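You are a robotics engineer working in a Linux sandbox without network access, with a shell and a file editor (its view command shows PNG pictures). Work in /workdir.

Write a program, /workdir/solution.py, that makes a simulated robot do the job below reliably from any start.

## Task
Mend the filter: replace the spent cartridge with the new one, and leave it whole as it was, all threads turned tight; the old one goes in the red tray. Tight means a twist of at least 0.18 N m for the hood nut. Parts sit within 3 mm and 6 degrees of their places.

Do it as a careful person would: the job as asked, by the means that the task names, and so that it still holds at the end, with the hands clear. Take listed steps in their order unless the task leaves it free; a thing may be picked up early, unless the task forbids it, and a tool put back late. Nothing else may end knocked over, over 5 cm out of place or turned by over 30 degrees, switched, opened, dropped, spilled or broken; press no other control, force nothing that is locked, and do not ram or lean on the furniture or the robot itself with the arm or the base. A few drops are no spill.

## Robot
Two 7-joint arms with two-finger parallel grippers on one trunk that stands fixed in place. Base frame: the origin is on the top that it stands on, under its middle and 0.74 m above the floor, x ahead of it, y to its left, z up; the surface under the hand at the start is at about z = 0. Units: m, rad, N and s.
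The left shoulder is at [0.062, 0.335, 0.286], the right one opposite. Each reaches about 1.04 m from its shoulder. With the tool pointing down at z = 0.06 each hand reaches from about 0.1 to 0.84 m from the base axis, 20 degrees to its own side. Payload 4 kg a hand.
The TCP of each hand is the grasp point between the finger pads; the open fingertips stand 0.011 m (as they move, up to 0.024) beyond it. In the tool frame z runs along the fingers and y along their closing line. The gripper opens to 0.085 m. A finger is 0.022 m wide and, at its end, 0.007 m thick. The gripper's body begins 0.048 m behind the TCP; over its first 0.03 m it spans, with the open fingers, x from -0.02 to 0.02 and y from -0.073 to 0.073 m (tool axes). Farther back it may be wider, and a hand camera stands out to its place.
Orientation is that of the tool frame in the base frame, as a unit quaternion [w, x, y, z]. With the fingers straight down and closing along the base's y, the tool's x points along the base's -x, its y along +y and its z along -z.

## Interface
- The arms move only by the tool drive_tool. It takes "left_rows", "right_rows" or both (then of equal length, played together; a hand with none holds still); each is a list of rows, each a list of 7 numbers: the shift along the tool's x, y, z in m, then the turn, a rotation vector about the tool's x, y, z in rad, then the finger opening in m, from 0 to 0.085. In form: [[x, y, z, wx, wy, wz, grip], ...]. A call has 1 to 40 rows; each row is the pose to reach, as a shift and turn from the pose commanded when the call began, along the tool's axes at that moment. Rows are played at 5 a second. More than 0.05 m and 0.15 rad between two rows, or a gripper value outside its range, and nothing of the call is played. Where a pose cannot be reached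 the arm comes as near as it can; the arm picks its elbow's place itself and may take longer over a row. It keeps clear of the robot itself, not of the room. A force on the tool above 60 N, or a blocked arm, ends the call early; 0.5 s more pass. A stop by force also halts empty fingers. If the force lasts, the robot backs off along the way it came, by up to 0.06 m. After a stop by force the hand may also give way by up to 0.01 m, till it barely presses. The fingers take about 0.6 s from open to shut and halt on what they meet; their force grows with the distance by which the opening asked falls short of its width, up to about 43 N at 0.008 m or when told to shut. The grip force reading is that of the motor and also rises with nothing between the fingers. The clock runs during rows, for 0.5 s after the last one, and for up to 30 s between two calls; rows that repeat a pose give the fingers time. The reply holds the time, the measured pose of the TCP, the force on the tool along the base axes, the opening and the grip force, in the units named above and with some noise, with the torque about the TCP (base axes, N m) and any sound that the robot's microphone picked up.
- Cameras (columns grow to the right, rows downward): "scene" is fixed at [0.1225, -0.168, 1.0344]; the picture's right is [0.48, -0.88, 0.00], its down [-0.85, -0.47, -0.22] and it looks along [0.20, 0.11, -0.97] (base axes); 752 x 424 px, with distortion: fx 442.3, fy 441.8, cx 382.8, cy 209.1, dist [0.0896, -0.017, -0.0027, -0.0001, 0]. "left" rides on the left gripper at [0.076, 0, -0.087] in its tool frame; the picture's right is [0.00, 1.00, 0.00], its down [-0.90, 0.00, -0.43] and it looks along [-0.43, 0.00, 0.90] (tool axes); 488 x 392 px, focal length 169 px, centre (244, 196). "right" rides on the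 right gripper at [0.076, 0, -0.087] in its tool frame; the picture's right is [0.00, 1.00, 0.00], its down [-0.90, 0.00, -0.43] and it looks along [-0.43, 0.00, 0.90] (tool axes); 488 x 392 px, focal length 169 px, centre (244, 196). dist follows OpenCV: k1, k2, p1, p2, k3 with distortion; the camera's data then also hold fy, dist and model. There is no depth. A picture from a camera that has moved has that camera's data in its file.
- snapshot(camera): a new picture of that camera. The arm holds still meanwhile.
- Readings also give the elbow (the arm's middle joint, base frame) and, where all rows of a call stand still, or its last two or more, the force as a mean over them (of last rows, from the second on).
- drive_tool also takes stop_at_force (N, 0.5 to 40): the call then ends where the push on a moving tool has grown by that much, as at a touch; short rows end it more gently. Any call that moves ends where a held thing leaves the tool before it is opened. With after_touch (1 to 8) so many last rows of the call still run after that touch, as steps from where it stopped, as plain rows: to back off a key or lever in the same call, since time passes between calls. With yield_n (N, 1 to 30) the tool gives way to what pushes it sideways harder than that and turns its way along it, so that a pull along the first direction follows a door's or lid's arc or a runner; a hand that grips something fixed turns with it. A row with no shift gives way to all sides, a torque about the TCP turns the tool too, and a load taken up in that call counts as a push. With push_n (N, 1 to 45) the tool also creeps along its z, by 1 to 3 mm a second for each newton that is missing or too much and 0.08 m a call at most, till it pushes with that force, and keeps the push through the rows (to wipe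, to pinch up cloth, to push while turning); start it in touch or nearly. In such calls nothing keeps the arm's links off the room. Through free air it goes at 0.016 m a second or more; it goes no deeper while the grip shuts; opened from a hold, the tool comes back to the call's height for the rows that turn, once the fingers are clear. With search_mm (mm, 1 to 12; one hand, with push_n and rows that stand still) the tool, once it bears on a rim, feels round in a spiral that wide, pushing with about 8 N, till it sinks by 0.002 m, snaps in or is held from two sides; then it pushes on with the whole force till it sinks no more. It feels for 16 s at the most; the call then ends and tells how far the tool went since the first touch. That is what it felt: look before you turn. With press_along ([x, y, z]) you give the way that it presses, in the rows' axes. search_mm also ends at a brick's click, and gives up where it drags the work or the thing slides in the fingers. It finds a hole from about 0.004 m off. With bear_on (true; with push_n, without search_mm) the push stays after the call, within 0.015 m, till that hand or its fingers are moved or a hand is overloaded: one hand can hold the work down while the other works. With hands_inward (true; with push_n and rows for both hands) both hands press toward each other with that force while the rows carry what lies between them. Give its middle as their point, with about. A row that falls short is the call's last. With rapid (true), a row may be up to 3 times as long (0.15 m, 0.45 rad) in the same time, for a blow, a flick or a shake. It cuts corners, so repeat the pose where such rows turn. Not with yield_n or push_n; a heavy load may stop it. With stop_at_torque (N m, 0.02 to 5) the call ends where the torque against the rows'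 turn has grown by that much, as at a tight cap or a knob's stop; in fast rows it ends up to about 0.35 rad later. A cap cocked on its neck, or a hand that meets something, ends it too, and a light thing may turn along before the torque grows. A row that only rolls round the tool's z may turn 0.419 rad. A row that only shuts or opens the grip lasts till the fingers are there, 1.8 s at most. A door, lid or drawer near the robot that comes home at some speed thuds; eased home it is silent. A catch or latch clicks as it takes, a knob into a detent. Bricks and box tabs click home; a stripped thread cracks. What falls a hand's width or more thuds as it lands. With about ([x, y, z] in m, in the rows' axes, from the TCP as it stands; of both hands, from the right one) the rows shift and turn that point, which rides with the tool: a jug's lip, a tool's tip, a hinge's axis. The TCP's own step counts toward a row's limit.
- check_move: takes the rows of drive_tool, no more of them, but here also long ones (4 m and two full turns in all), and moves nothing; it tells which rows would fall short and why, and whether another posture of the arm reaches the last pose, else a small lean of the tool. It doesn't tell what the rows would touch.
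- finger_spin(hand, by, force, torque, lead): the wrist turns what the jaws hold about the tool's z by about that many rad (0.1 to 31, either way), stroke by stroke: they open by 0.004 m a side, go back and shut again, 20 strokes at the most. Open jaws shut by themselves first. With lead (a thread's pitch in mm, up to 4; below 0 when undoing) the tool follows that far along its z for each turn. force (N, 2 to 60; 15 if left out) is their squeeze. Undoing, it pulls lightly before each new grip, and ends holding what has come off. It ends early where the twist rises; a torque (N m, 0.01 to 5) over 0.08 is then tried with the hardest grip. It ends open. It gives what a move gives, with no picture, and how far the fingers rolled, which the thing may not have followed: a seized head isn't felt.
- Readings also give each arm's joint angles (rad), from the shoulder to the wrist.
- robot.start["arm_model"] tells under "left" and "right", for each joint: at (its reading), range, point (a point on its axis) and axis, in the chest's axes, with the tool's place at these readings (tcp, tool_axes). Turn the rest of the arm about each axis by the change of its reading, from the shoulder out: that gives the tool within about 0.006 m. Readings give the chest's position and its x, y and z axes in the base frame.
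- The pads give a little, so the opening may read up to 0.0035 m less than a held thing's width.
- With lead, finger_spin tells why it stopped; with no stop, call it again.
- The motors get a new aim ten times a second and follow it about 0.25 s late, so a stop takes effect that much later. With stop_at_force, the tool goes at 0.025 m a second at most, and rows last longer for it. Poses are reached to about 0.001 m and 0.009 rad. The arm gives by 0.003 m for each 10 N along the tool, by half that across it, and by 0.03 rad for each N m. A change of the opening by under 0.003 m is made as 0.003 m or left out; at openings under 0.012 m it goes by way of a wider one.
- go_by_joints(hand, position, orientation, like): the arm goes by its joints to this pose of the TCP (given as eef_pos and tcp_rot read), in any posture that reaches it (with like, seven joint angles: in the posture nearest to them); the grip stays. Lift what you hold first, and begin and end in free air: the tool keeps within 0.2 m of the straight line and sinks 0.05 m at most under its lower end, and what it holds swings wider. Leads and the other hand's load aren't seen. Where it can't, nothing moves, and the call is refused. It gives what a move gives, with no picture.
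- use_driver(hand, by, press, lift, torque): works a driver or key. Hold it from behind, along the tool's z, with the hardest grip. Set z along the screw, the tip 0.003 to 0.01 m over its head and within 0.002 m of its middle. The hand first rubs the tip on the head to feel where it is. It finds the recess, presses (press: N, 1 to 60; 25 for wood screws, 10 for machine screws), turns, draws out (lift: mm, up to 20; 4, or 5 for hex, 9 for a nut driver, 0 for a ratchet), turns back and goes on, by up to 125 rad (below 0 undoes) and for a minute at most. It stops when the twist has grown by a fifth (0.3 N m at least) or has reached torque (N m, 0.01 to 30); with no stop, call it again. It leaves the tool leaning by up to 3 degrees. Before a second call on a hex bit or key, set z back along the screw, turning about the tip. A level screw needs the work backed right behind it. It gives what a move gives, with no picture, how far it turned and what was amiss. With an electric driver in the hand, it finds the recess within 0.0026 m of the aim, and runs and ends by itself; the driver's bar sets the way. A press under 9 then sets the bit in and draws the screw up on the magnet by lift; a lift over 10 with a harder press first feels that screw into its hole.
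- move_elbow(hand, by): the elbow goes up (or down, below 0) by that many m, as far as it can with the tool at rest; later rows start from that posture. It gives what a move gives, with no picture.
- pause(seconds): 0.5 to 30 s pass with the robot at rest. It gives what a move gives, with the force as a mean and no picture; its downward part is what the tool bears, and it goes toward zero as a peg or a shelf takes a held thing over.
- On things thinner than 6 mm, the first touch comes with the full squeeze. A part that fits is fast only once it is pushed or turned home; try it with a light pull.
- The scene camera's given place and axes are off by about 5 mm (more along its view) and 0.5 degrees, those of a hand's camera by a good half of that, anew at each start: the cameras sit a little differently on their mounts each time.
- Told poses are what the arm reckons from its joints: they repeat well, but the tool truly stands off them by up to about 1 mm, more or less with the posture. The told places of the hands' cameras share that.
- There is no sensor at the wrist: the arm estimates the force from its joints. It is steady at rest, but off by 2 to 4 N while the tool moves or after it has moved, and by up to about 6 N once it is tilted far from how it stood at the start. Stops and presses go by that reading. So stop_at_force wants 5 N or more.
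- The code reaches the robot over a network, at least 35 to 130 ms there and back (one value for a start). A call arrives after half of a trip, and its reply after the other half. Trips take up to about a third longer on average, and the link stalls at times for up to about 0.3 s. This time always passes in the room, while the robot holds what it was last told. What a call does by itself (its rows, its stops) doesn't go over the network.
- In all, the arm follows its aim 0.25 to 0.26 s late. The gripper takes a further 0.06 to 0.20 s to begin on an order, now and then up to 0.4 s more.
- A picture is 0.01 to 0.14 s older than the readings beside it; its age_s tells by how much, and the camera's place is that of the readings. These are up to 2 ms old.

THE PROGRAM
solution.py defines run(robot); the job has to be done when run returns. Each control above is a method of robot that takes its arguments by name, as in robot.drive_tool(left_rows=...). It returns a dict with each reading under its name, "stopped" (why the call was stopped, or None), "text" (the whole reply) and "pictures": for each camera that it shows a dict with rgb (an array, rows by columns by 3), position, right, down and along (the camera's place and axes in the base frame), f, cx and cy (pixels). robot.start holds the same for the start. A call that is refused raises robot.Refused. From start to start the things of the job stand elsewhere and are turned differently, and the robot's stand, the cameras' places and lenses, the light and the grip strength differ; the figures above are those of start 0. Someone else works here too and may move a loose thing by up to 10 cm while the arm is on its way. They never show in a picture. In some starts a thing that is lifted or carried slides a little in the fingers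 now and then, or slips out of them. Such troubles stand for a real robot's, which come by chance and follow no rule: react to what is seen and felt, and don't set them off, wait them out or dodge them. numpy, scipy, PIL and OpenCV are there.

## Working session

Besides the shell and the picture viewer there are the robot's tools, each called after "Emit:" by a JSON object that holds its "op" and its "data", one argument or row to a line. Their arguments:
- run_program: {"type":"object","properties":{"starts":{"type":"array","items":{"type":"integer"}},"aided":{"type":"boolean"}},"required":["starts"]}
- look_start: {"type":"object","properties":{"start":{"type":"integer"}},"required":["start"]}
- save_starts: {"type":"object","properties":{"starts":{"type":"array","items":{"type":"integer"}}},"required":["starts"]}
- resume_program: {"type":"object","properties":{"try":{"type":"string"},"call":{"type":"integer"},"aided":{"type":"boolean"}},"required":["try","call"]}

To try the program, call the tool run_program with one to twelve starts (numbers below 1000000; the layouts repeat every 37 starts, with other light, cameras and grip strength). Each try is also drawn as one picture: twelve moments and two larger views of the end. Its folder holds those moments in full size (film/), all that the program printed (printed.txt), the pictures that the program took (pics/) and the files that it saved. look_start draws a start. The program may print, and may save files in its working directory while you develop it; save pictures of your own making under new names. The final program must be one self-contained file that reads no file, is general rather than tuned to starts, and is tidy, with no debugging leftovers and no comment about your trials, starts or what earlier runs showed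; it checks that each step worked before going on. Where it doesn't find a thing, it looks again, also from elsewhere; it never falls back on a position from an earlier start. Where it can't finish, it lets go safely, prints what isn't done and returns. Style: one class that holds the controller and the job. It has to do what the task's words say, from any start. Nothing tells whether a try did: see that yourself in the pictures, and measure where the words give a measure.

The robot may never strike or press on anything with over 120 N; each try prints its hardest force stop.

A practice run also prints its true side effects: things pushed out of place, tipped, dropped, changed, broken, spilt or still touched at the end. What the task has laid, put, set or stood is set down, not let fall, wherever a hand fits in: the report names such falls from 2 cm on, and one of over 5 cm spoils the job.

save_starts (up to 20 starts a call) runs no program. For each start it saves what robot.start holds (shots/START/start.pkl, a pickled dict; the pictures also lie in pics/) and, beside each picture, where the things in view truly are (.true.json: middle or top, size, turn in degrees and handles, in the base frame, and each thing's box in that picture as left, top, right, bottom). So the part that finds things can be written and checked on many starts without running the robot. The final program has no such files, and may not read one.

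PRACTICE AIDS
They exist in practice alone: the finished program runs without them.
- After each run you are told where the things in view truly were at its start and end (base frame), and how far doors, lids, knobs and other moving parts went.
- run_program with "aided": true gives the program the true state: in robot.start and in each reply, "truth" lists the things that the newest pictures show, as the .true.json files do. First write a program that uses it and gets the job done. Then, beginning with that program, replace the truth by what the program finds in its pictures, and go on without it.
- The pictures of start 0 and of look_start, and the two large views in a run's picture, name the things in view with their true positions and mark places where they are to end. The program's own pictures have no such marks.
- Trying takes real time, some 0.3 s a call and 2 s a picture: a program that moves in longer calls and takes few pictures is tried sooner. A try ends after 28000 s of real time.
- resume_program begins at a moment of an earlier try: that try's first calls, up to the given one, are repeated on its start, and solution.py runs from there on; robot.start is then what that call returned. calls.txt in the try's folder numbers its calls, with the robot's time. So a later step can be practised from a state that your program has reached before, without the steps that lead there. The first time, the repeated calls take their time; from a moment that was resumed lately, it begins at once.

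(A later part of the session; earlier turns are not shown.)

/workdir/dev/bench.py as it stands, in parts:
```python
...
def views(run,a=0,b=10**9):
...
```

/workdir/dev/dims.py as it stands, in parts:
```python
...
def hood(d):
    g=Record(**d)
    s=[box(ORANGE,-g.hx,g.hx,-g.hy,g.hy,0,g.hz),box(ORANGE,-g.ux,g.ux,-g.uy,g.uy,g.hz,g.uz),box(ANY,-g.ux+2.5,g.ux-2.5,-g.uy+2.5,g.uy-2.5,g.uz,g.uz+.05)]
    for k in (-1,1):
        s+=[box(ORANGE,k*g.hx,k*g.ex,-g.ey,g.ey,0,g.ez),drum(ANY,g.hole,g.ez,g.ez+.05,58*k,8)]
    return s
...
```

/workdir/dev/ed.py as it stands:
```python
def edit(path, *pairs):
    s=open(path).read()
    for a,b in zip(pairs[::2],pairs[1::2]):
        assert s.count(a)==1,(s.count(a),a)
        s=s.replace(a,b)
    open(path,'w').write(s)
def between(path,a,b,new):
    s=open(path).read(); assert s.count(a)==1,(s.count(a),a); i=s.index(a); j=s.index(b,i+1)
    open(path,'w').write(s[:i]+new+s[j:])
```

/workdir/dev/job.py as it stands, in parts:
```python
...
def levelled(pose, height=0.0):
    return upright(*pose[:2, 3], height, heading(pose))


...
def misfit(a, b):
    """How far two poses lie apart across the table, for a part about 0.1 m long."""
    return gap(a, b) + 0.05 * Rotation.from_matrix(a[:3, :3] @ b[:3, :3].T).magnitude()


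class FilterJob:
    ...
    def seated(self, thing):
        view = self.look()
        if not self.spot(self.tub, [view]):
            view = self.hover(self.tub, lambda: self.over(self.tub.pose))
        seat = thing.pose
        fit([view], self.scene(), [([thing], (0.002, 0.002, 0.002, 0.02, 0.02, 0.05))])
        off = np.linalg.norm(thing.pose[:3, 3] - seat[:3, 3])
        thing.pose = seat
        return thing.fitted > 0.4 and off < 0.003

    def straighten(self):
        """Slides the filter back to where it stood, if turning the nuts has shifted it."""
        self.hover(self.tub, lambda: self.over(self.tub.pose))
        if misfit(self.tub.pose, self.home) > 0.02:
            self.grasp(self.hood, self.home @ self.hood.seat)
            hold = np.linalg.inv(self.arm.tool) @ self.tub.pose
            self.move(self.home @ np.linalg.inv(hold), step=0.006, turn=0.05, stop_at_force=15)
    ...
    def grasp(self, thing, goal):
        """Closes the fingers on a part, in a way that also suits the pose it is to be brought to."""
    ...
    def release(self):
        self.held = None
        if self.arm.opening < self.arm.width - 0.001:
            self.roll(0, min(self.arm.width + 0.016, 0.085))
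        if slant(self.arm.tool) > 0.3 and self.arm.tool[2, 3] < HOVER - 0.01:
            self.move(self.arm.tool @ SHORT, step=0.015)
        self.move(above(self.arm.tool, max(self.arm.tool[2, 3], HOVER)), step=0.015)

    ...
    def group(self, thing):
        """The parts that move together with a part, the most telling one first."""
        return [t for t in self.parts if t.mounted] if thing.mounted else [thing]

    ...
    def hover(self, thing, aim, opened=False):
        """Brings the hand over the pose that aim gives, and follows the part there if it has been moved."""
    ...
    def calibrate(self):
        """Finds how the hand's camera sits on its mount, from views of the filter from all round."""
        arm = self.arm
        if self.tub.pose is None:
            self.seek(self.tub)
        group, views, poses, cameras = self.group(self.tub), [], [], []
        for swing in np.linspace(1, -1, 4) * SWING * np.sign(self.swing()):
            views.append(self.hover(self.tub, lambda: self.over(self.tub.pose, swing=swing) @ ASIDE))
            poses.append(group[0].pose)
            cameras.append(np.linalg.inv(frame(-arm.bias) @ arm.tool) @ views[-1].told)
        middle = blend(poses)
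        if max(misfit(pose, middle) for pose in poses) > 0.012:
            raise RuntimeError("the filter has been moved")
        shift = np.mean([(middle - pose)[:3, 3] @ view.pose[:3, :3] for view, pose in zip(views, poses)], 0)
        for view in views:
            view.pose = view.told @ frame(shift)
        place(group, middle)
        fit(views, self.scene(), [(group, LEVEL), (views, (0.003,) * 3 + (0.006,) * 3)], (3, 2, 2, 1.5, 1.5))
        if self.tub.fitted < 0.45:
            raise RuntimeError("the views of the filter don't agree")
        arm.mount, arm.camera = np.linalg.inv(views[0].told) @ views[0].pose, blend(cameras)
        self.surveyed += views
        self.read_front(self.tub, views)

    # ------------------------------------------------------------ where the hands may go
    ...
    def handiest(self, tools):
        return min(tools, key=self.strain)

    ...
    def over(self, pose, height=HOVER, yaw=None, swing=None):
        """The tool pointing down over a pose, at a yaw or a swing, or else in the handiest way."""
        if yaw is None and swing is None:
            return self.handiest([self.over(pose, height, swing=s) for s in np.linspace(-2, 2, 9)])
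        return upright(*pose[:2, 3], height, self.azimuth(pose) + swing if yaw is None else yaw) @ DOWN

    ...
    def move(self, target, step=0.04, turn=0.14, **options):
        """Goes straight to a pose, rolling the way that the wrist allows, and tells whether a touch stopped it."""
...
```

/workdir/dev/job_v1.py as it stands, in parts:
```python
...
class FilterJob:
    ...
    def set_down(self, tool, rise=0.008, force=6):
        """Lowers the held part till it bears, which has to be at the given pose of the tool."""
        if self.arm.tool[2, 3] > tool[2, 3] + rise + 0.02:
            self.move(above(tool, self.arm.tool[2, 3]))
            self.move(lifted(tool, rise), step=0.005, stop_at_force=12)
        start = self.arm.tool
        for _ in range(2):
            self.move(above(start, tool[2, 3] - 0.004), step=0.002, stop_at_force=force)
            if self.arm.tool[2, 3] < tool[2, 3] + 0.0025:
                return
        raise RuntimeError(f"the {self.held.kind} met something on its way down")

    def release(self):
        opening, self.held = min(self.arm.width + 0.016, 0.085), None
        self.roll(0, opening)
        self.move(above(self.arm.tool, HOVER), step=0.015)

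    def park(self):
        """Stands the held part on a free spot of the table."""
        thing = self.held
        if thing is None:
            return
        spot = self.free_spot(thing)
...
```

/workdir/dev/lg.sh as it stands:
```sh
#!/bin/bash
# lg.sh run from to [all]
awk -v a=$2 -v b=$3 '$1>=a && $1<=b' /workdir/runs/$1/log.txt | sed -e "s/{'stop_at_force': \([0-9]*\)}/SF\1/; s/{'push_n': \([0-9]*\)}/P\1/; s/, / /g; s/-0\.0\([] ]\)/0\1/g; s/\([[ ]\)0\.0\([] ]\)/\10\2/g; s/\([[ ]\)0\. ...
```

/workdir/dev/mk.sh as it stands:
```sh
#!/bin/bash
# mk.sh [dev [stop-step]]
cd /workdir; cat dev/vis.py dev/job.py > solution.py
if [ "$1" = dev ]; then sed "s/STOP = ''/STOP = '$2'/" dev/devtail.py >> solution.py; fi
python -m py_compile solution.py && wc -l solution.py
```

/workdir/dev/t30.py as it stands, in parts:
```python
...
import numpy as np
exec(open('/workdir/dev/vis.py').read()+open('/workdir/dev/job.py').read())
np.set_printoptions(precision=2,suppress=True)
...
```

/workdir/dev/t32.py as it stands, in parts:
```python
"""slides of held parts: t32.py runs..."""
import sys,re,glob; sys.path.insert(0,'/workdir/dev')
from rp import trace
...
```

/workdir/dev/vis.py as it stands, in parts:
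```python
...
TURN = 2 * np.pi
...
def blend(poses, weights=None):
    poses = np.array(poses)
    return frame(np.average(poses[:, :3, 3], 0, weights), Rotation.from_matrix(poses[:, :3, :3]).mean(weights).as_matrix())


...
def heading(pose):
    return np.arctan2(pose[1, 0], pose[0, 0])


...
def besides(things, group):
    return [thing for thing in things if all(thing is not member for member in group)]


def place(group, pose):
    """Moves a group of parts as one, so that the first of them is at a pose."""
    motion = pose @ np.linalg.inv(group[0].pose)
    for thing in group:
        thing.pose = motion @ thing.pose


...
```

Emit:
{"op": "run_program", "data": {
  "starts": [17,20,23,24,26,6,21,31,32,33,34,36],
  "aided": true
}}

```text
start 17: the program ran to its end; ended at 968 s after 576 calls; force stops 0; side effects: none; picture: runs/029_start17/film.png
truly, at the start (base frame, m): filter tub middle [0.41, -0.122, 0.033], turned -123.0 degrees; new cartridge middle [0.256, 0.034, 0.028], turned 50.0 degrees; fan hood middle [0.41, -0.122, 0.066], turned -123.0 degrees; hood nut middle [0.442, -0.074, 0.072], turned -123.0 degrees; hood nut middle [0.379, -0.171, 0.072], turned -123.0 degrees; red tray top [0.413, 0.154, 0.004], turned 86.0 degrees; fume filter leaflet middle [0.617, 0.047, 0.133], turned -92.0 degrees; scrap tray middle [0.413, 0.154, 0.013], turned 86.0 degrees; extruder cover middle [0.39, -0.395, 0.007], turned -84.0 degrees; extruder body middle [0.38, -0.495, 0.011], turned -98.0 degrees; tension lever middle [0.27, -0.429, 0.007], turned -80.0 degrees; pivot bush middle [0.28, -0.52, 0.008], turned -90.0 degrees; extruder leaflet middle [0.609, -0.63, 0.133], turned -90.0 degrees
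truly, at the end (base frame, m): filter tub middle [0.411, -0.132, 0.033], turned -124.0 degrees; fan hood middle [0.411, -0.133, 0.066], turned -124.0 degrees; hood nut middle [0.443, -0.084, 0.072], turned -89.0 degrees; hood nut middle [0.378, -0.18, 0.072], turned -164.0 degrees; spent cartridge middle [0.415, 0.155, 0.032], turned -94.0 degrees; red tray top [0.413, 0.154, 0.004], turned 86.0 degrees; fume filter leaflet middle [0.617, 0.047, 0.133], turned -92.0 degrees; extruder cover middle [0.39, -0.395, 0.007], turned -84.0 degrees; scrap tray middle [0.413, 0.154, 0.013], turned 86.0 degrees; pivot bush middle [0.28, -0.52, 0.008], turned -90.0 degrees; tension lever middle [0.27, -0.429, 0.007], turned -80.0 degrees; idler bearing middle [0.28, -0.74, 0.004], turned -90.0 degrees; extruder body middle [0.38, -0.495, 0.011], turned -98.0 degrees; feed knob middle [0.355, -0.73, 0.007], turned 90.0 degrees; drive gear middle [0.28, -0.8, 0.007], turned 90.0 degrees; hex screwdriver middle [0.393, -0.881, 0.076], turned -90.0 degrees
A nut is tight; the twist on it read 0.31 N m.
While trying to put the second nut on: the nut isn't seen where it should be
While trying to put the second nut on: the nut no longer stands where it stood
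A nut is tight; the twist on it read 0.32 N m.
The filter is mended.

start 20: the program ran to its end; ended at 846 s after 520 calls; force stops 0; side effects: none; picture: runs/029_start20/film.png
truly, at the start (base frame, m): filter tub middle [0.387, 0.072, 0.033], turned -126.0 degrees; new cartridge middle [0.255, -0.128, 0.028], turned 43.0 degrees; fan hood middle [0.387, 0.072, 0.066], turned -126.0 degrees; hood nut middle [0.421, 0.119, 0.072], turned -126.0 degrees; hood nut middle [0.353, 0.025, 0.072], turned -126.0 degrees; red tray top [0.168, 0.039, 0.004], turned -73.0 degrees; fume filter leaflet middle [0.614, 0.092, 0.133], turned -94.0 degrees; extruder cover middle [0.39, -0.295, 0.007], turned -84.0 degrees; tension lever middle [0.27, -0.329, 0.007], turned -80.0 degrees; extruder body middle [0.38, -0.395, 0.011], turned -98.0 degrees; pivot bush middle [0.28, -0.42, 0.008], turned -90.0 degrees
truly, at the end (base frame, m): filter tub middle [0.39, 0.071, 0.033], turned -126.0 degrees; fan hood middle [0.389, 0.071, 0.066], turned -126.0 degrees; hood nut middle [0.424, 0.118, 0.072], turned -89.0 degrees; hood nut middle [0.355, 0.024, 0.072], turned 66.0 degrees; spent cartridge middle [0.17, 0.038, 0.032], turned -162.0 degrees; fume filter leaflet middle [0.614, 0.092, 0.133], turned -94.0 degrees; scrap tray middle [0.168, 0.039, 0.013], turned -73.0 degrees; pivot bush middle [0.28, -0.42, 0.008], turned -90.0 degrees; extruder body middle [0.38, -0.395, 0.011], turned -98.0 degrees; tension lever middle [0.27, -0.329, 0.007], turned -80.0 degrees; feed knob middle [0.355, -0.63, 0.007], turned 90.0 degrees; idler bearing middle [0.28, -0.64, 0.004], turned -90.0 degrees; extruder leaflet middle [0.609, -0.53, 0.133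], turned -90.0 degrees; hex screwdriver middle [0.393, -0.781, 0.076], turned -90.0 degrees; extruder cover middle [0.39, -0.295, 0.007], turned -84.0 degrees; cap screw middle [0.395, -0.7, 0.022], turned 90.0 degrees
A nut is tight; the twist on it read 0.33 N m.
A nut is tight; the twist on it read 0.41 N m.
The filter is mended.

start 23: the program ran to its end; ended at 960 s after 565 calls; force stops 0; side effects: none; picture: runs/029_start23/film.png
truly, at the start (base frame, m): filter tub middle [0.358, 0.072, 0.033], turned -112.0 degrees; new cartridge middle [0.317, -0.202, 0.028], turned 50.0 degrees; fan hood middle [0.358, 0.072, 0.066], turned -112.0 degrees; hood nut middle [0.38, 0.126, 0.072], turned -112.0 degrees; hood nut middle [0.336, 0.018, 0.072], turned -112.0 degrees; red tray top [0.358, 0.243, 0.004], turned -99.0 degrees; fume filter leaflet middle [0.57, 0.083, 0.133], turned -88.0 degrees; scrap tray middle [0.358, 0.243, 0.013], turned -99.0 degrees; extruder cover middle [0.34, -0.345, 0.007], turned -84.0 degrees; tension lever middle [0.22, -0.379, 0.007], turned -80.0 degrees; extruder body middle [0.33, -0.445, 0.011], turned -98.0 degrees
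truly, at the end (base frame, m): filter tub middle [0.354, 0.073, 0.033], turned -113.0 degrees; fan hood middle [0.355, 0.072, 0.066], turned -113.0 degrees; hood nut middle [0.377, 0.126, 0.072], turned 97.0 degrees; hood nut middle [0.332, 0.02, 0.072], turned 73.0 degrees; spent cartridge middle [0.361, 0.244, 0.032], turned -98.0 degrees; red tray top [0.358, 0.243, 0.004], turned -99.0 degrees; fume filter leaflet middle [0.57, 0.083, 0.133], turned -88.0 degrees; scrap tray middle [0.358, 0.243, 0.013], turned -99.0 degrees; pivot bush middle [0.23, -0.47, 0.008], turned -90.0 degrees; extruder body middle [0.33, -0.445, 0.011], turned -98.0 degrees; feed knob middle [0.305, -0.68, 0.007], turned 90.0 degrees; idler bearing middle [0.23, -0.69, 0.004], turned -90.0 degrees; tension lever middle [0.22, -0.379, 0.007], turned -80.0 degrees; hex screwdriver middle [0.343, -0.831, 0.076], turned -90.0 degrees; cap screw middle [0.345, -0.75, 0.022], turned 90.0 degrees; extruder leaflet middle [0.559, -0.58, 0.133], turned -90.0 degrees
While trying to take the second nut off: the nut slipped out of the fingers
A nut is tight; the twist on it read 0.37 N m.
While trying to put the second nut on: the nut slipped out of the fingers
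A nut is tight; the twist on it read 0.44 N m.
The filter is mended.

start 24: the program ran to its end; ended at 828 s after 507 calls; force stops 0; side effects: none; picture: runs/029_start24/film.png
truly, at the start (base frame, m): filter tub middle [0.403, 0.01, 0.033], turned -72.0 degrees; new cartridge middle [0.39, -0.125, 0.028], turned -51.0 degrees; fan hood middle [0.403, 0.01, 0.066], turned -72.0 degrees; hood nut middle [0.385, 0.065, 0.072], turned -72.0 degrees; hood nut middle [0.421, -0.045, 0.072], turned -72.0 degrees; red tray top [0.213, -0.096, 0.004], turned -22.0 degrees; fume filter leaflet middle [0.605, 0.009, 0.133], turned -93.0 degrees; scrap tray middle [0.213, -0.096, 0.013], turned -22.0 degrees; extruder cover middle [0.39, -0.395, 0.007], turned -84.0 degrees; tension lever middle [0.27, -0.429, 0.007], turned -80.0 degrees
truly, at the end (base frame, m): filter tub middle [0.409, 0.006, 0.033], turned -71.0 degrees; fan hood middle [0.408, 0.006, 0.066], turned -71.0 degrees; hood nut middle [0.391, 0.061, 0.072], turned 84.0 degrees; hood nut middle [0.428, -0.049, 0.072], turned 70.0 degrees; spent cartridge middle [0.215, -0.098, 0.032], turned -111.0 degrees; red tray top [0.213, -0.097, 0.004], turned -22.0 degrees; fume filter leaflet middle [0.605, 0.009, 0.133], turned -93.0 degrees; scrap tray middle [0.213, -0.097, 0.013], turned -22.0 degrees; pivot bush middle [0.28, -0.52, 0.008], turned -90.0 degrees; extruder body middle [0.38, -0.495, 0.011], turned -98.0 degrees; tension lever middle [0.27, -0.429, 0.007], turned -80.0 degrees; extruder cover middle [0.39, -0.395, 0.007], turned -84.0 degrees; extruder leaflet middle [0.609, -0.63, 0.133], turned -90.0 degrees; feed knob middle [0.355, -0.73, 0.007], turned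 90.0 degrees; idler bearing middle [0.28, -0.74, 0.004], turned -90.0 degrees
A nut is tight; the twist on it read 0.29 N m.
A nut is tight; the twist on it read 0.37 N m.
The filter is mended.

start 26: the program ran to its end; ended at 829 s after 517 calls; force stops 0; side effects: none; picture: runs/029_start26/film.png
truly, at the start (base frame, m): filter tub middle [0.266, -0.091, 0.033], turned -105.0 degrees; new cartridge middle [0.255, -0.22, 0.028], turned 14.0 degrees; fan hood middle [0.266, -0.091, 0.066], turned -105.0 degrees; hood nut middle [0.281, -0.035, 0.072], turned -105.0 degrees; hood nut middle [0.251, -0.147, 0.072], turned -105.0 degrees; red tray top [0.305, 0.193, 0.004], turned -65.0 degrees; fume filter leaflet middle [0.541, -0.032, 0.133], turned -82.0 degrees; scrap tray middle [0.305, 0.193, 0.013], turned -65.0 degrees; extruder cover middle [0.34, -0.445, 0.007], turned -84.0 degrees; tension lever middle [0.22, -0.479, 0.007], turned -80.0 degrees; extruder body middle [0.33, -0.545, 0.011], turned -98.0 degrees; pivot bush middle [0.23, -0.57, 0.008], turned -90.0 degrees
truly, at the end (base frame, m): filter tub middle [0.265, -0.09, 0.033], turned -105.0 degrees; fan hood middle [0.265, -0.09, 0.066], turned -105.0 degrees; hood nut middle [0.28, -0.034, 0.072], turned -87.0 degrees; hood nut middle [0.25, -0.146, 0.072], turned 76.0 degrees; spent cartridge middle [0.308, 0.194, 0.032], turned -66.0 degrees; red tray top [0.305, 0.193, 0.004], turned -65.0 degrees; fume filter leaflet middle [0.541, -0.032, 0.133], turned -82.0 degrees; pivot bush middle [0.23, -0.57, 0.008], turned -90.0 degrees; scrap tray middle [0.305, 0.193, 0.013], turned -65.0 degrees; tension lever middle [0.22, -0.479, 0.007], turned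 -80.0 degrees; extruder body middle [0.33, -0.545, 0.011], turned -98.0 degrees; extruder cover middle [0.34, -0.445, 0.007], turned -84.0 degrees; feed knob middle [0.305, -0.78, 0.007], turned 90.0 degrees; idler bearing middle [0.23, -0.79, 0.004], turned -90.0 degrees; extruder leaflet middle [0.559, -0.68, 0.133], turned -90.0 degrees; drive gear middle [0.23, -0.85, 0.007], turned 90.0 degrees
A nut is tight; the twist on it read 0.43 N m.
A nut is tight; the twist on it read 0.33 N m.
The filter is mended.

start 6: the program ran to its end; ended at 800 s after 500 calls; force stops 0; side effects: none; picture: runs/029_start6/film.png
truly, at the start (base frame, m): filter tub middle [0.232, -0.045, 0.033], turned -124.0 degrees; new cartridge middle [0.4, -0.032, 0.028], turned 6.0 degrees; fan hood middle [0.232, -0.045, 0.066], turned -124.0 degrees; hood nut middle [0.264, 0.004, 0.072], turned -124.0 degrees; hood nut middle [0.2, -0.093, 0.072], turned -124.0 degrees; red tray top [0.367, 0.153, 0.004], turned -58.0 degrees; fume filter leaflet middle [0.586, 0.058, 0.133], turned -85.0 degrees; scrap tray middle [0.367, 0.153, 0.013], turned -58.0 degrees; extruder cover middle [0.39, -0.395, 0.007], turned -84.0 degrees; extruder body middle [0.38, -0.495, 0.011], turned -98.0 degrees; tension lever middle [0.27, -0.429, 0.007], turned -80.0 degrees
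truly, at the end (base frame, m): filter tub middle [0.229, -0.035, 0.033], turned -114.0 degrees; fan hood middle [0.228, -0.035, 0.066], turned -114.0 degrees; hood nut middle [0.253, 0.018, 0.072], turned 61.0 degrees; hood nut middle [0.205, -0.088, 0.072], turned 84.0 degrees; spent cartridge middle [0.37, 0.153, 0.032], turned -56.0 degrees; red tray top [0.368, 0.153, 0.004], turned -58.0 degrees; scrap tray middle [0.368, 0.153, 0.013], turned -58.0 degrees; pivot bush middle [0.28, -0.52, 0.008], turned -90.0 degrees; extruder body middle [0.38, -0.495, 0.011], turned -98.0 degrees; tension lever middle [0.27, -0.429, 0.007], turned -80.0 degrees; extruder cover middle [0.39, -0.395, 0.007], turned -84.0 degrees; fume filter leaflet middle [0.586, 0.058, 0.133], turned -85.0 degrees; feed knob middle [0.355, -0.73, 0.007], turned 90.0 degrees; idler bearing middle [0.28, -0.74, 0.004], turned -90.0 degrees; extruder leaflet middle [0.609, -0.63, 0.133], turned -90.0 degrees
A nut is tight; the twist on it read 0.30 N m.
A nut is tight; the twist on it read 0.32 N m.
The filter is mended.

start 21: the program ran to its end; ended at 917 s after 542 calls; force stops 0; side effects: none; picture: runs/029_start21/film.png
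truly, at the start (base frame, m): filter tub middle [0.365, -0.089, 0.033], turned -111.0 degrees; new cartridge middle [0.177, -0.134, 0.028], turned 121.0 degrees; fan hood middle [0.365, -0.089, 0.066], turned -111.0 degrees; hood nut middle [0.386, -0.035, 0.072], turned -111.0 degrees; hood nut middle [0.344, -0.143, 0.072], turned -111.0 degrees; red tray top [0.396, 0.093, 0.004], turned -57.0 degrees; extruder cover middle [0.39, -0.495, 0.007], turned -84.0 degrees; fume filter leaflet middle [0.613, -0.091, 0.133], turned -92.0 degrees; tension lever middle [0.27, -0.529, 0.007], turned -80.0 degrees; scrap tray middle [0.396, 0.093, 0.013], turned -57.0 degrees; extruder body middle [0.38, -0.595, 0.011], turned -98.0 degrees; pivot bush middle [0.28, -0.62, 0.008], turned -90.0 degrees
truly, at the end (base frame, m): filter tub middle [0.37, -0.085, 0.033], turned -111.0 degrees; fan hood middle [0.37, -0.086, 0.066], turned -111.0 degrees; hood nut middle [0.391, -0.031, 0.072], turned 62.0 degrees; hood nut middle [0.349, -0.139, 0.072], turned 65.0 degrees; spent cartridge middle [0.398, 0.096, 0.032], turned -55.0 degrees; red tray top [0.396, 0.093, 0.004], turned -57.0 degrees; fume filter leaflet middle [0.613, -0.091, 0.133], turned -92.0 degrees; scrap tray middle [0.396, 0.093, 0.013], turned -57.0 degrees; tension lever middle [0.27, -0.529, 0.007], turned -80.0 degrees; extruder cover middle [0.39, -0.495, 0.007], turned -84.0 degrees; extruder body middle [0.38, -0.595, 0.011], turned -98.0 degrees; pivot bush middle [0.28, -0.62, 0.008], turned -90.0 degrees
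A nut is tight; the twist on it read 0.37 N m.
While trying to put the second nut on: the nut has been moved
A nut is tight; the twist on it read 0.36 N m.
The filter is mended.

start 31: the program ran to its end; ended at 874 s after 539 calls; force stops 0; side effects: none; picture: runs/029_start31/film.png
truly, at the start (base frame, m): filter tub middle [0.356, -0.076, 0.033], turned -64.0 degrees; new cartridge middle [0.23, -0.158, 0.028], turned 71.0 degrees; fan hood middle [0.356, -0.076, 0.066], turned -64.0 degrees; hood nut middle [0.33, -0.024, 0.072], turned -64.0 degrees; hood nut middle [0.381, -0.128, 0.072], turned -64.0 degrees; red tray top [0.359, 0.169, 0.004], turned -106.0 degrees; fume filter leaflet middle [0.597, -0.02, 0.133], turned -82.0 degrees; scrap tray middle [0.359, 0.169, 0.013], turned -106.0 degrees; extruder cover middle [0.39, -0.395, 0.007], turned -84.0 degrees; extruder body middle [0.38, -0.495, 0.011], turned -98.0 degrees; tension lever middle [0.27, -0.429, 0.007], turned -80.0 degrees; extruder leaflet middle [0.609, -0.63, 0.133], turned -90.0 degrees
truly, at the end (base frame, m): filter tub middle [0.358, -0.08, 0.033], turned -64.0 degrees; fan hood middle [0.358, -0.081, 0.066], turned -64.0 degrees; hood nut middle [0.333, -0.028, 0.072], turned 93.0 degrees; hood nut middle [0.384, -0.132, 0.072], turned 67.0 degrees; spent cartridge middle [0.359, 0.172, 0.032], turned -17.0 degrees; red tray top [0.359, 0.169, 0.004], turned -106.0 degrees; fume filter leaflet middle [0.597, -0.02, 0.133], turned -82.0 degrees; scrap tray middle [0.359, 0.169, 0.013], turned -106.0 degrees; pivot bush middle [0.28, -0.52, 0.008], turned -90.0 degrees; extruder body middle [0.38, -0.495, 0.011], turned -98.0 degrees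; tension lever middle [0.27, -0.429, 0.007], turned -80.0 degrees; extruder cover middle [0.39, -0.395, 0.007], turned -84.0 degrees; feed knob middle [0.355, -0.73, 0.007], turned 90.0 degrees; idler bearing middle [0.28, -0.74, 0.004], turned -90.0 degrees; extruder leaflet middle [0.609, -0.63, 0.133], turned -90.0 degrees
A nut is tight; the twist on it read 0.41 N m.
A nut is tight; the twist on it read 0.50 N m.
The filter is mended.

start 32: the program ran to its end; ended at 899 s after 542 calls; force stops 0; side effects: none; picture: runs/029_start32/film.png
truly, at the start (base frame, m): filter tub middle [0.549, 0.54, 0.033], turned -129.0 degrees; new cartridge middle [0.573, 0.242, 0.028], turned -56.0 degrees; fan hood middle [0.549, 0.54, 0.066], turned -129.0 degrees; hood nut middle [0.585, 0.585, 0.072], turned -129.0 degrees; hood nut middle [0.512, 0.496, 0.072], turned -129.0 degrees; red tray top [0.689, 0.442, 0.004], turned -120.0 degrees; extruder leaflet middle [0.374, -0.204, 0.133], turned -135.0 degrees; extruder body middle [0.308, 0.053, 0.011], turned -143.0 degrees; extruder cover middle [0.385, 0.117, 0.007], turned -129.0 degrees; pivot bush middle [0.219, 0.106, 0.008], turned -135.0 degrees; tension lever middle [0.277, 0.178, 0.007], turned -125.0 degrees; feed knob middle [0.124, -0.095, 0.007], turned 45.0 degrees; scrap tray middle [0.689, 0.442, 0.013], turned -120.0 degrees
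truly, at the end (base frame, m): filter tub middle [0.55, 0.538, 0.033], turned -129.0 degrees; fan hood middle [0.551, 0.538, 0.066], turned -129.0 degrees; hood nut middle [0.587, 0.583, 0.072], turned -43.0 degrees; hood nut middle [0.514, 0.493, 0.072], turned -37.0 degrees; spent cartridge middle [0.691, 0.44, 0.032], turned 150.0 degrees; red tray top [0.69, 0.442, 0.004], turned -120.0 degrees; scrap tray middle [0.69, 0.442, 0.013], turned -120.0 degrees; extruder leaflet middle [0.374, -0.204, 0.133], turned -135.0 degrees; hex screwdriver middle [0.044, -0.229, 0.076], turned -135.0 degrees; feed knob middle [0.124, -0.095, 0.007], turned 45.0 degrees; extruder body middle [0.308, 0.053, 0.011], turned -143.0 degrees; idler bearing middle [0.064, -0.05, 0.004], turned -135.0 degrees; fume filter leaflet middle [0.845, 0.264, 0.133], turned -137.0 degrees; pivot bush middle [0.219, 0.106, 0.008], turned -135.0 degrees; drive gear middle [0.021, -0.092, 0.007], turned 45.0 degrees; extruder cover middle [0.385, 0.117, 0.007], turned -129.0 degrees
A nut is tight; the twist on it read 0.28 N m.
A nut is tight; the twist on it read 0.43 N m.
The filter is mended.

start 33: the program ran to its end; ended at 878 s after 524 calls; force stops 0; side effects: none; picture: runs/029_start33/film.png
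truly, at the start (base frame, m): filter tub middle [0.249, -0.073, 0.033], turned -133.0 degrees; new cartridge middle [0.243, -0.237, 0.028], turned 137.0 degrees; fan hood middle [0.249, -0.072, 0.066], turned -133.0 degrees; hood nut middle [0.289, -0.03, 0.072], turned -133.0 degrees; hood nut middle [0.21, -0.115, 0.072], turned -133.0 degrees; red tray top [0.308, 0.145, 0.004], turned -65.0 degrees; fume filter leaflet middle [0.596, -0.13, 0.133], turned -81.0 degrees; scrap tray middle [0.308, 0.145, 0.013], turned -65.0 degrees; extruder cover middle [0.39, -0.495, 0.007], turned -84.0 degrees; tension lever middle [0.27, -0.529, 0.007], turned -80.0 degrees; extruder body middle [0.38, -0.595, 0.011], turned -98.0 degrees; pivot bush middle [0.28, -0.62, 0.008], turned -90.0 degrees
truly, at the end (base frame, m): filter tub middle [0.253, -0.07, 0.033], turned -133.0 degrees; fan hood middle [0.252, -0.07, 0.066], turned -133.0 degrees; hood nut middle [0.293, -0.028, 0.072], turned 85.0 degrees; hood nut middle [0.213, -0.112, 0.072], turned 41.0 degrees; spent cartridge middle [0.31, 0.145, 0.032], turned -155.0 degrees; red tray top [0.308, 0.145, 0.004], turned -65.0 degrees; scrap tray middle [0.308, 0.145, 0.013], turned -65.0 degrees; pivot bush middle [0.28, -0.62, 0.008], turned -90.0 degrees; tension lever middle [0.27, -0.529, 0.007], turned -80.0 degrees; fume filter leaflet middle [0.596, -0.13, 0.133], turned -81.0 degrees; extruder body middle [0.38, -0.595, 0.011], turned -98.0 degrees; extruder cover middle [0.39, -0.495, 0.007], turned -84.0 degrees; idler bearing middle [0.28, -0.84, 0.004], turned -90.0 degrees
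A nut is tight; the twist on it read 0.30 N m.
A nut is tight; the twist on it read 0.40 N m.
The filter is mended.

start 34: the program ran to its end; ended at 885 s after 535 calls; force stops 0; side effects: none; picture: runs/029_start34/film.png
truly, at the start (base frame, m): filter tub middle [0.392, -0.095, 0.033], turned -33.0 degrees; new cartridge middle [0.281, -0.272, 0.028], turned -170.0 degrees; fan hood middle [0.391, -0.095, 0.066], turned -33.0 degrees; hood nut middle [0.343, -0.063, 0.072], turned -33.0 degrees; hood nut middle [0.44, -0.126, 0.072], turned -33.0 degrees; red tray top [0.377, 0.18, 0.004], turned -86.0 degrees; extruder cover middle [0.39, -0.395, 0.007], turned -84.0 degrees; fume filter leaflet middle [0.606, 0.016, 0.133], turned -91.0 degrees; scrap tray middle [0.377, 0.18, 0.013], turned -86.0 degrees; extruder body middle [0.38, -0.495, 0.011], turned -98.0 degrees; extruder leaflet middle [0.609, -0.63, 0.133], turned -90.0 degrees; tension lever middle [0.27, -0.429, 0.007], turned -80.0 degrees; pivot bush middle [0.28, -0.52, 0.008], turned -90.0 degrees
truly, at the end (base frame, m): filter tub middle [0.404, -0.099, 0.033], turned -37.0 degrees; fan hood middle [0.403, -0.1, 0.066], turned -37.0 degrees; hood nut middle [0.357, -0.064, 0.072], turned 79.0 degrees; hood nut middle [0.45, -0.134, 0.072], turned 82.0 degrees; fume filter leaflet middle [0.606, 0.016, 0.133], turned -91.0 degrees; scrap tray middle [0.377, 0.179, 0.013], turned -86.0 degrees; extruder cover middle [0.39, -0.395, 0.007], turned -84.0 degrees; pivot bush middle [0.28, -0.52, 0.008], turned -90.0 degrees; idler bearing middle [0.28, -0.74, 0.004], turned -90.0 degrees; tension lever middle [0.27, -0.429, 0.007], turned -80.0 degrees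; drive gear middle [0.28, -0.8, 0.007], turned 90.0 degrees; feed knob middle [0.355, -0.73, 0.007], turned 90.0 degrees; extruder body middle [0.38, -0.495, 0.011], turned -98.0 degrees; hex screwdriver middle [0.393, -0.881, 0.076], turned -90.0 degrees
A nut is tight; the twist on it read 0.29 N m.
A nut is tight; the twist on it read 0.37 N m.
The filter is mended.

start 36: the program ran to its end; ended at 848 s after 521 calls; force stops 0; side effects: none; picture: runs/029_start36/film.png
truly, at the start (base frame, m): filter tub middle [0.275, -0.021, 0.033], turned -100.0 degrees; new cartridge middle [0.175, -0.183, 0.028], turned 50.0 degrees; fan hood middle [0.275, -0.021, 0.066], turned -100.0 degrees; hood nut middle [0.285, 0.036, 0.072], turned -100.0 degrees; hood nut middle [0.264, -0.078, 0.072], turned -100.0 degrees; red tray top [0.239, 0.172, 0.004], turned -57.0 degrees; fume filter leaflet middle [0.498, 0.158, 0.133], turned -95.0 degrees; scrap tray middle [0.239, 0.172, 0.013], turned -57.0 degrees; extruder cover middle [0.34, -0.345, 0.007], turned -84.0 degrees; extruder body middle [0.33, -0.445, 0.011], turned -98.0 degrees; extruder leaflet middle [0.559, -0.58, 0.133], turned -90.0 degrees; tension lever middle [0.22, -0.379, 0.007], turned -80.0 degrees
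truly, at the end (base frame, m): filter tub middle [0.278, -0.025, 0.033], turned -100.0 degrees; fan hood middle [0.278, -0.025, 0.066], turned -100.0 degrees; hood nut middle [0.289, 0.032, 0.072], turned -25.0 degrees; hood nut middle [0.268, -0.082, 0.072], turned 67.0 degrees; spent cartridge middle [0.253, 0.161, 0.032], turned -58.0 degrees; red tray top [0.239, 0.172, 0.004], turned -57.0 degrees; scrap tray middle [0.239, 0.172, 0.013], turned -57.0 degrees; fume filter leaflet middle [0.498, 0.158, 0.133], turned -95.0 degrees; pivot bush middle [0.23, -0.47, 0.008], turned -90.0 degrees; extruder body middle [0.33, -0.445, 0.011], turned -98.0 degrees; tension lever middle [0.22, -0.379, 0.007], turned -80.0 degrees; feed knob middle [0.305, -0.68, 0.007], turned 90.0 degrees; extruder cover middle [0.34, -0.345, 0.007], turned -84.0 degrees; extruder leaflet middle [0.559, -0.58, 0.133], turned -90.0 degrees; idler bearing middle [0.23, -0.69, 0.004], turned -90.0 degrees; hex screwdriver middle [0.343, -0.831, 0.076], turned -90.0 degrees
While trying to put the first nut on: the nut has been moved
A nut is tight; the twist on it read 0.40 N m.
A nut is tight; the twist on it read 0.32 N m.
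The filter is mended.
```

```bash
cd /workdir && ls runs/029_start34 runs/029_start34/film | head -40; grep -n "STEP\|TROUBLE" runs/029_start34/log.txt | cut -c1-160; grep "spent" runs/029_start34/log.txt | tail -5 | cut -c1-200; for s in 17 20 23 24 26 6 21 31 32 33 34 36; do echo -n "$s: "; grep " bear " runs/029_start$s/log.txt | awk '{printf "%s-%s ", substr($4,1,1), substr($5,1,3)}'; echo; done
```

```text
runs/029_start34:
calls.txt
film
film.png
log.txt
pics
printed.txt
solution.py
trace.pkl

runs/029_start34/film:
00_0s.png
01_48s.png
02_76s.png
03_118s.png
04_155s.png
05_222s.png
06_280s.png
07_391s.png
08_485s.png
09_666s.png
10_781s.png
11_885s.png
1:0 0.0 STEP find the parts @0/0
18:11 35.5 STEP take the first nut off @74/19
84:77 182.1 STEP take the second nut off @276/23
149:142 318.5 STEP take the hood off @505/27
168:160 345.5 STEP put the spent cartridge in the tray @567/29
194:183 377.1 STEP put the new cartridge in @652/31
224:206 415.6 STEP put the hood on @749/34
252:227 445.9 STEP put the first nut on @805/37
280:248 473.9 STEP tighten the first nut @854/40
425:392 677.0 STEP put the second nut on @1355/65
453:413 703.9 STEP tighten the second nut @1415/68
568:527 874.8 STEP set the filter straight @1822/90
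571:529 877.2 STEP check the result @1825/91
160 345.5 STEP put the spent cartridge in the tray @567/29
173 363.3   hold spent [307.0, 176.5, 114.1] 3.9 tilt0.4 f0.97 ERR [-1.0, -0.5, -0.9] yaw 4.0 tilt 0 @614/30
175 365.3   hold spent [377.8, 180.2, 114.6] 3.0 tilt0.2 f0.90 ERR [-0.2, -0.8, -0.4] yaw 3.0 tilt 0 @621/31
181 375.8   spot 0.0 True [0.88] spent [378.8, 180.1, 32.0] 3.1 tilt0.0 f0.99 ERR [-0.2, -0.9, -0.0] yaw 3.0 tilt 0 @648/31
17: T-new T-hoo T-nut T-nut 
20: T-new T-hoo T-nut T-nut 
23: T-new T-hoo T-nut T-nut 
24: T-new T-hoo T-nut T-nut 
26: T-new T-hoo T-nut T-nut 
6: T-new T-hoo T-nut T-nut 
21: T-new T-hoo T-nut T-nut 
31: T-new T-hoo T-nut T-nut 
32: T-new T-hoo T-nut T-nut 
33: T-new T-hoo T-nut T-nut 
34: T-new T-hoo T-nut T-nut 
36: T-new T-hoo T-nut T-nut 
```

View /workdir/runs/029_start34/film.png

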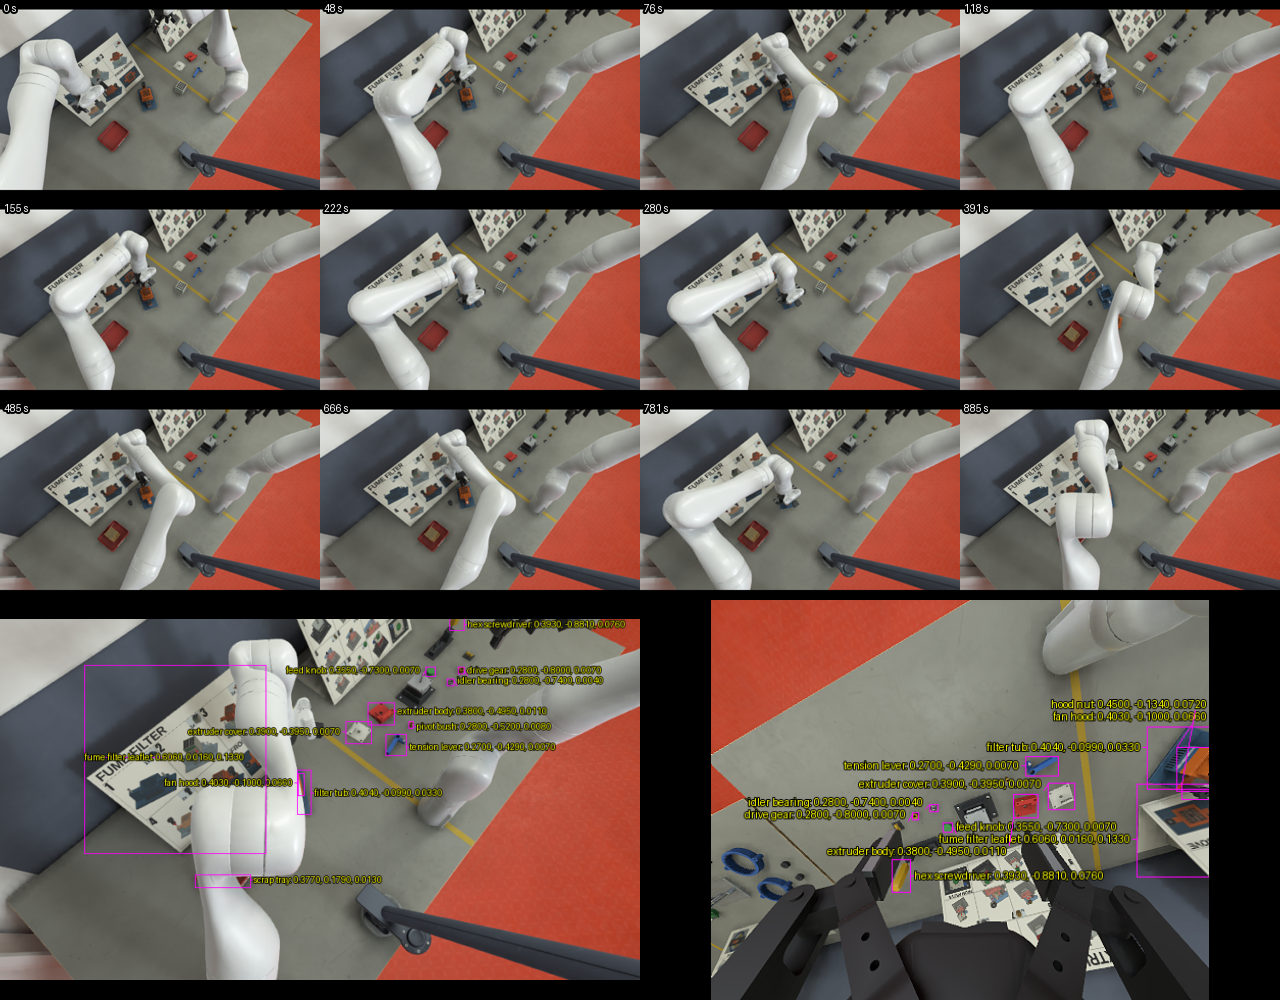

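```bash
cd /workdir && cat > /tmp/e3.py <<'EOF'
import sys; sys.path.insert(0, '/workdir/dev')
from ed import edit, between
p = '/workdir/dev/job.py'
edit(p,
'''        self.hover(self.tub, lambda: self.over(self.tub.pose))
        if misfit(self.tub.pose, self.home) > 0.02:
            self.grasp(self.hood, self.home @ self.hood.seat)
            hold = np.linalg.inv(self.arm.tool) @ self.tub.pose
            self.move(self.home @ np.linalg.inv(hold), step=0.006, turn=0.05, stop_at_force=15)
            place(self.group(self.tub), levelled(self.arm.tool @ hold) @ self.hood.seat)
            self.release()
            self.home = self.tub.pose

    def inspect(self):
        self.hover(self.tub, lambda: self.handiest([self.over(self.tub.pose, yaw=heading(self.tub.pose) + k * TURN / 4)
                                                    for k in (-1, 1)]))
''',
'''        for _ in range(2):
            self.hover(self.tub, self.over_filter)
            if misfit(self.tub.pose, self.home) < 0.0025:
                return
            self.grasp(self.hood, self.home @ self.hood.seat)
            hold = np.linalg.inv(self.arm.tool) @ self.tub.pose
            self.move(self.home @ np.linalg.inv(hold), step=0.004, turn=0.05, stop_at_force=15)
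            place(self.group(self.tub), levelled(self.arm.tool @ hold) @ self.hood.seat)
            self.release()

    def over_filter(self):
        return self.handiest([self.over(self.tub.pose, yaw=heading(self.tub.pose) + k * TURN / 4) for k in range(4)])

    def inspect(self):
        self.hover(self.tub, self.over_filter)
''',
'''        arm.mount, arm.camera = np.linalg.inv(views[0].told) @ views[0].pose, blend(cameras)
''',
'''        arm.mount, arm.camera = np.linalg.inv(views[0].told) @ views[0].pose, blend(cameras)
        if all(other.mount is None for other in besides(self.arms, [arm])):
            self.home = self.tub.pose
''')
EOF
python /tmp/e3.py; grep -n "over_filter" dev/job.py; grep -n "self.home" dev/job.py; W=170 dev/lg.sh 029_start6 494 502 all
```

```text
257:            self.hover(self.tub, self.over_filter)
266:    def over_filter(self):
270:        self.hover(self.tub, self.over_filter)
107:        self.surveyed, self.bad_spots, self.shunned, self.home = [], [], [], None
258:            if misfit(self.tub.pose, self.home) < 0.0025:
260:            self.grasp(self.hood, self.home @ self.hood.seat)
262:            self.move(self.home @ np.linalg.inv(hold), step=0.004, turn=0.05, stop_at_force=15)
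568:                self.home = member.pose if member is self.tub else self.home
699:                self.home = turned(self.home, yaw)
742:            self.home = self.tub.pose
494 792.8 spot 0 True [.93] tub [227.7 -34.6 33.0] -114.5 tilt0.0 f0.67 ERR [-1.3 .4 0] yaw -114.0 tilt 0 @1647/85
494 792.8 STEP check the result @1647/85
495 795.5 . l 7 [-.0006 .0002 .0003 -.0011 .0009 -.7158 .0378] -> [.2276 -.0348 .1397] w .0377 g .1 F [.1 -1.3 1.4] T -.35 j7 -.251 @1650/85
496 795.5 spot 0 True [.96] tub [227.6 -34.4 33.0] -114.3 tilt0.0 f0.95 ERR [-1.4 .6 0] yaw -114.0 tilt 0 @1652/85
497 795.5 spot 0 True [.96] tub [227.7 -34.5 33.0] -114.3 tilt0.0 f0.90 ERR [-1.3 .5 0] yaw -114.0 tilt 0 @1655/86
497 795.5 seat True hood [227.6 -34.4 66.0] 65.7 tilt0.0 f0.80 ERR [-.4 .6 0] yaw -114.0 tilt 0 @1655/86
498 795.5 spot 0 True [.96] tub [227.7 -34.5 33.0] -114.3 tilt0.0 f0.89 ERR [-1.3 .5 0] yaw -114.0 tilt 0 @1657/87
498 795.5 seat True nut [251.6 18.3 72.5] 65.7 tilt0.0 f0.91 ERR [-1.4 .3 .5] yaw 61.0 tilt 0 @1657/87
499 795.5 spot 0 True [.96] tub [227.7 -34.5 33.0] -114.3 tilt0.0 f0.90 ERR [-1.3 .5 0] yaw -114.0 tilt 0 @1660/88
499 795.5 seat True nut [203.8 -87.4 72.5] 65.7 tilt0.0 f0.93 ERR [-1.2 .6 .5] yaw 84.0 tilt 0 @1660/88
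500 799.6 . l 3 [-.0005 .0001 -.0799 .0018 -.0061 .0007 .0378] -> [.2275 -.0344 .2194] w .0377 g 0 F [.4 -1.5 1.6] T -.35 j7 -.361 @1662/88
```

```bash
cd /workdir && cat > /tmp/e4.py <<'EOF'
import sys; sys.path.insert(0, '/workdir/dev')
from ed import edit, between
p = '/workdir/dev/job.py'
edit(p,
'''    def over_filter(self):
        return self.handiest([self.over(self.tub.pose, yaw=heading(self.tub.pose) + k * TURN / 4) for k in range(4)])
''',
'''    def over_filter(self):
        """The tool over the filter, turned so that its camera sees both nuts."""
        return self.handiest([self.over(self.tub.pose, yaw=heading(self.tub.pose) + k * TURN / 4) for k in (-1, 1)])
''')
EOF
python /tmp/e4.py; python dev/undef.py; awk 'length>130{print FILENAME": "FNR": "length}' dev/vis.py dev/job.py; dev/mk.sh dev
```

```text
undefined set()
undefined attr set()
unused {'run'} {'__init__', '__getattr__'}
long [1087]
dev/job.py: 550: 132
1577 solution.py
```

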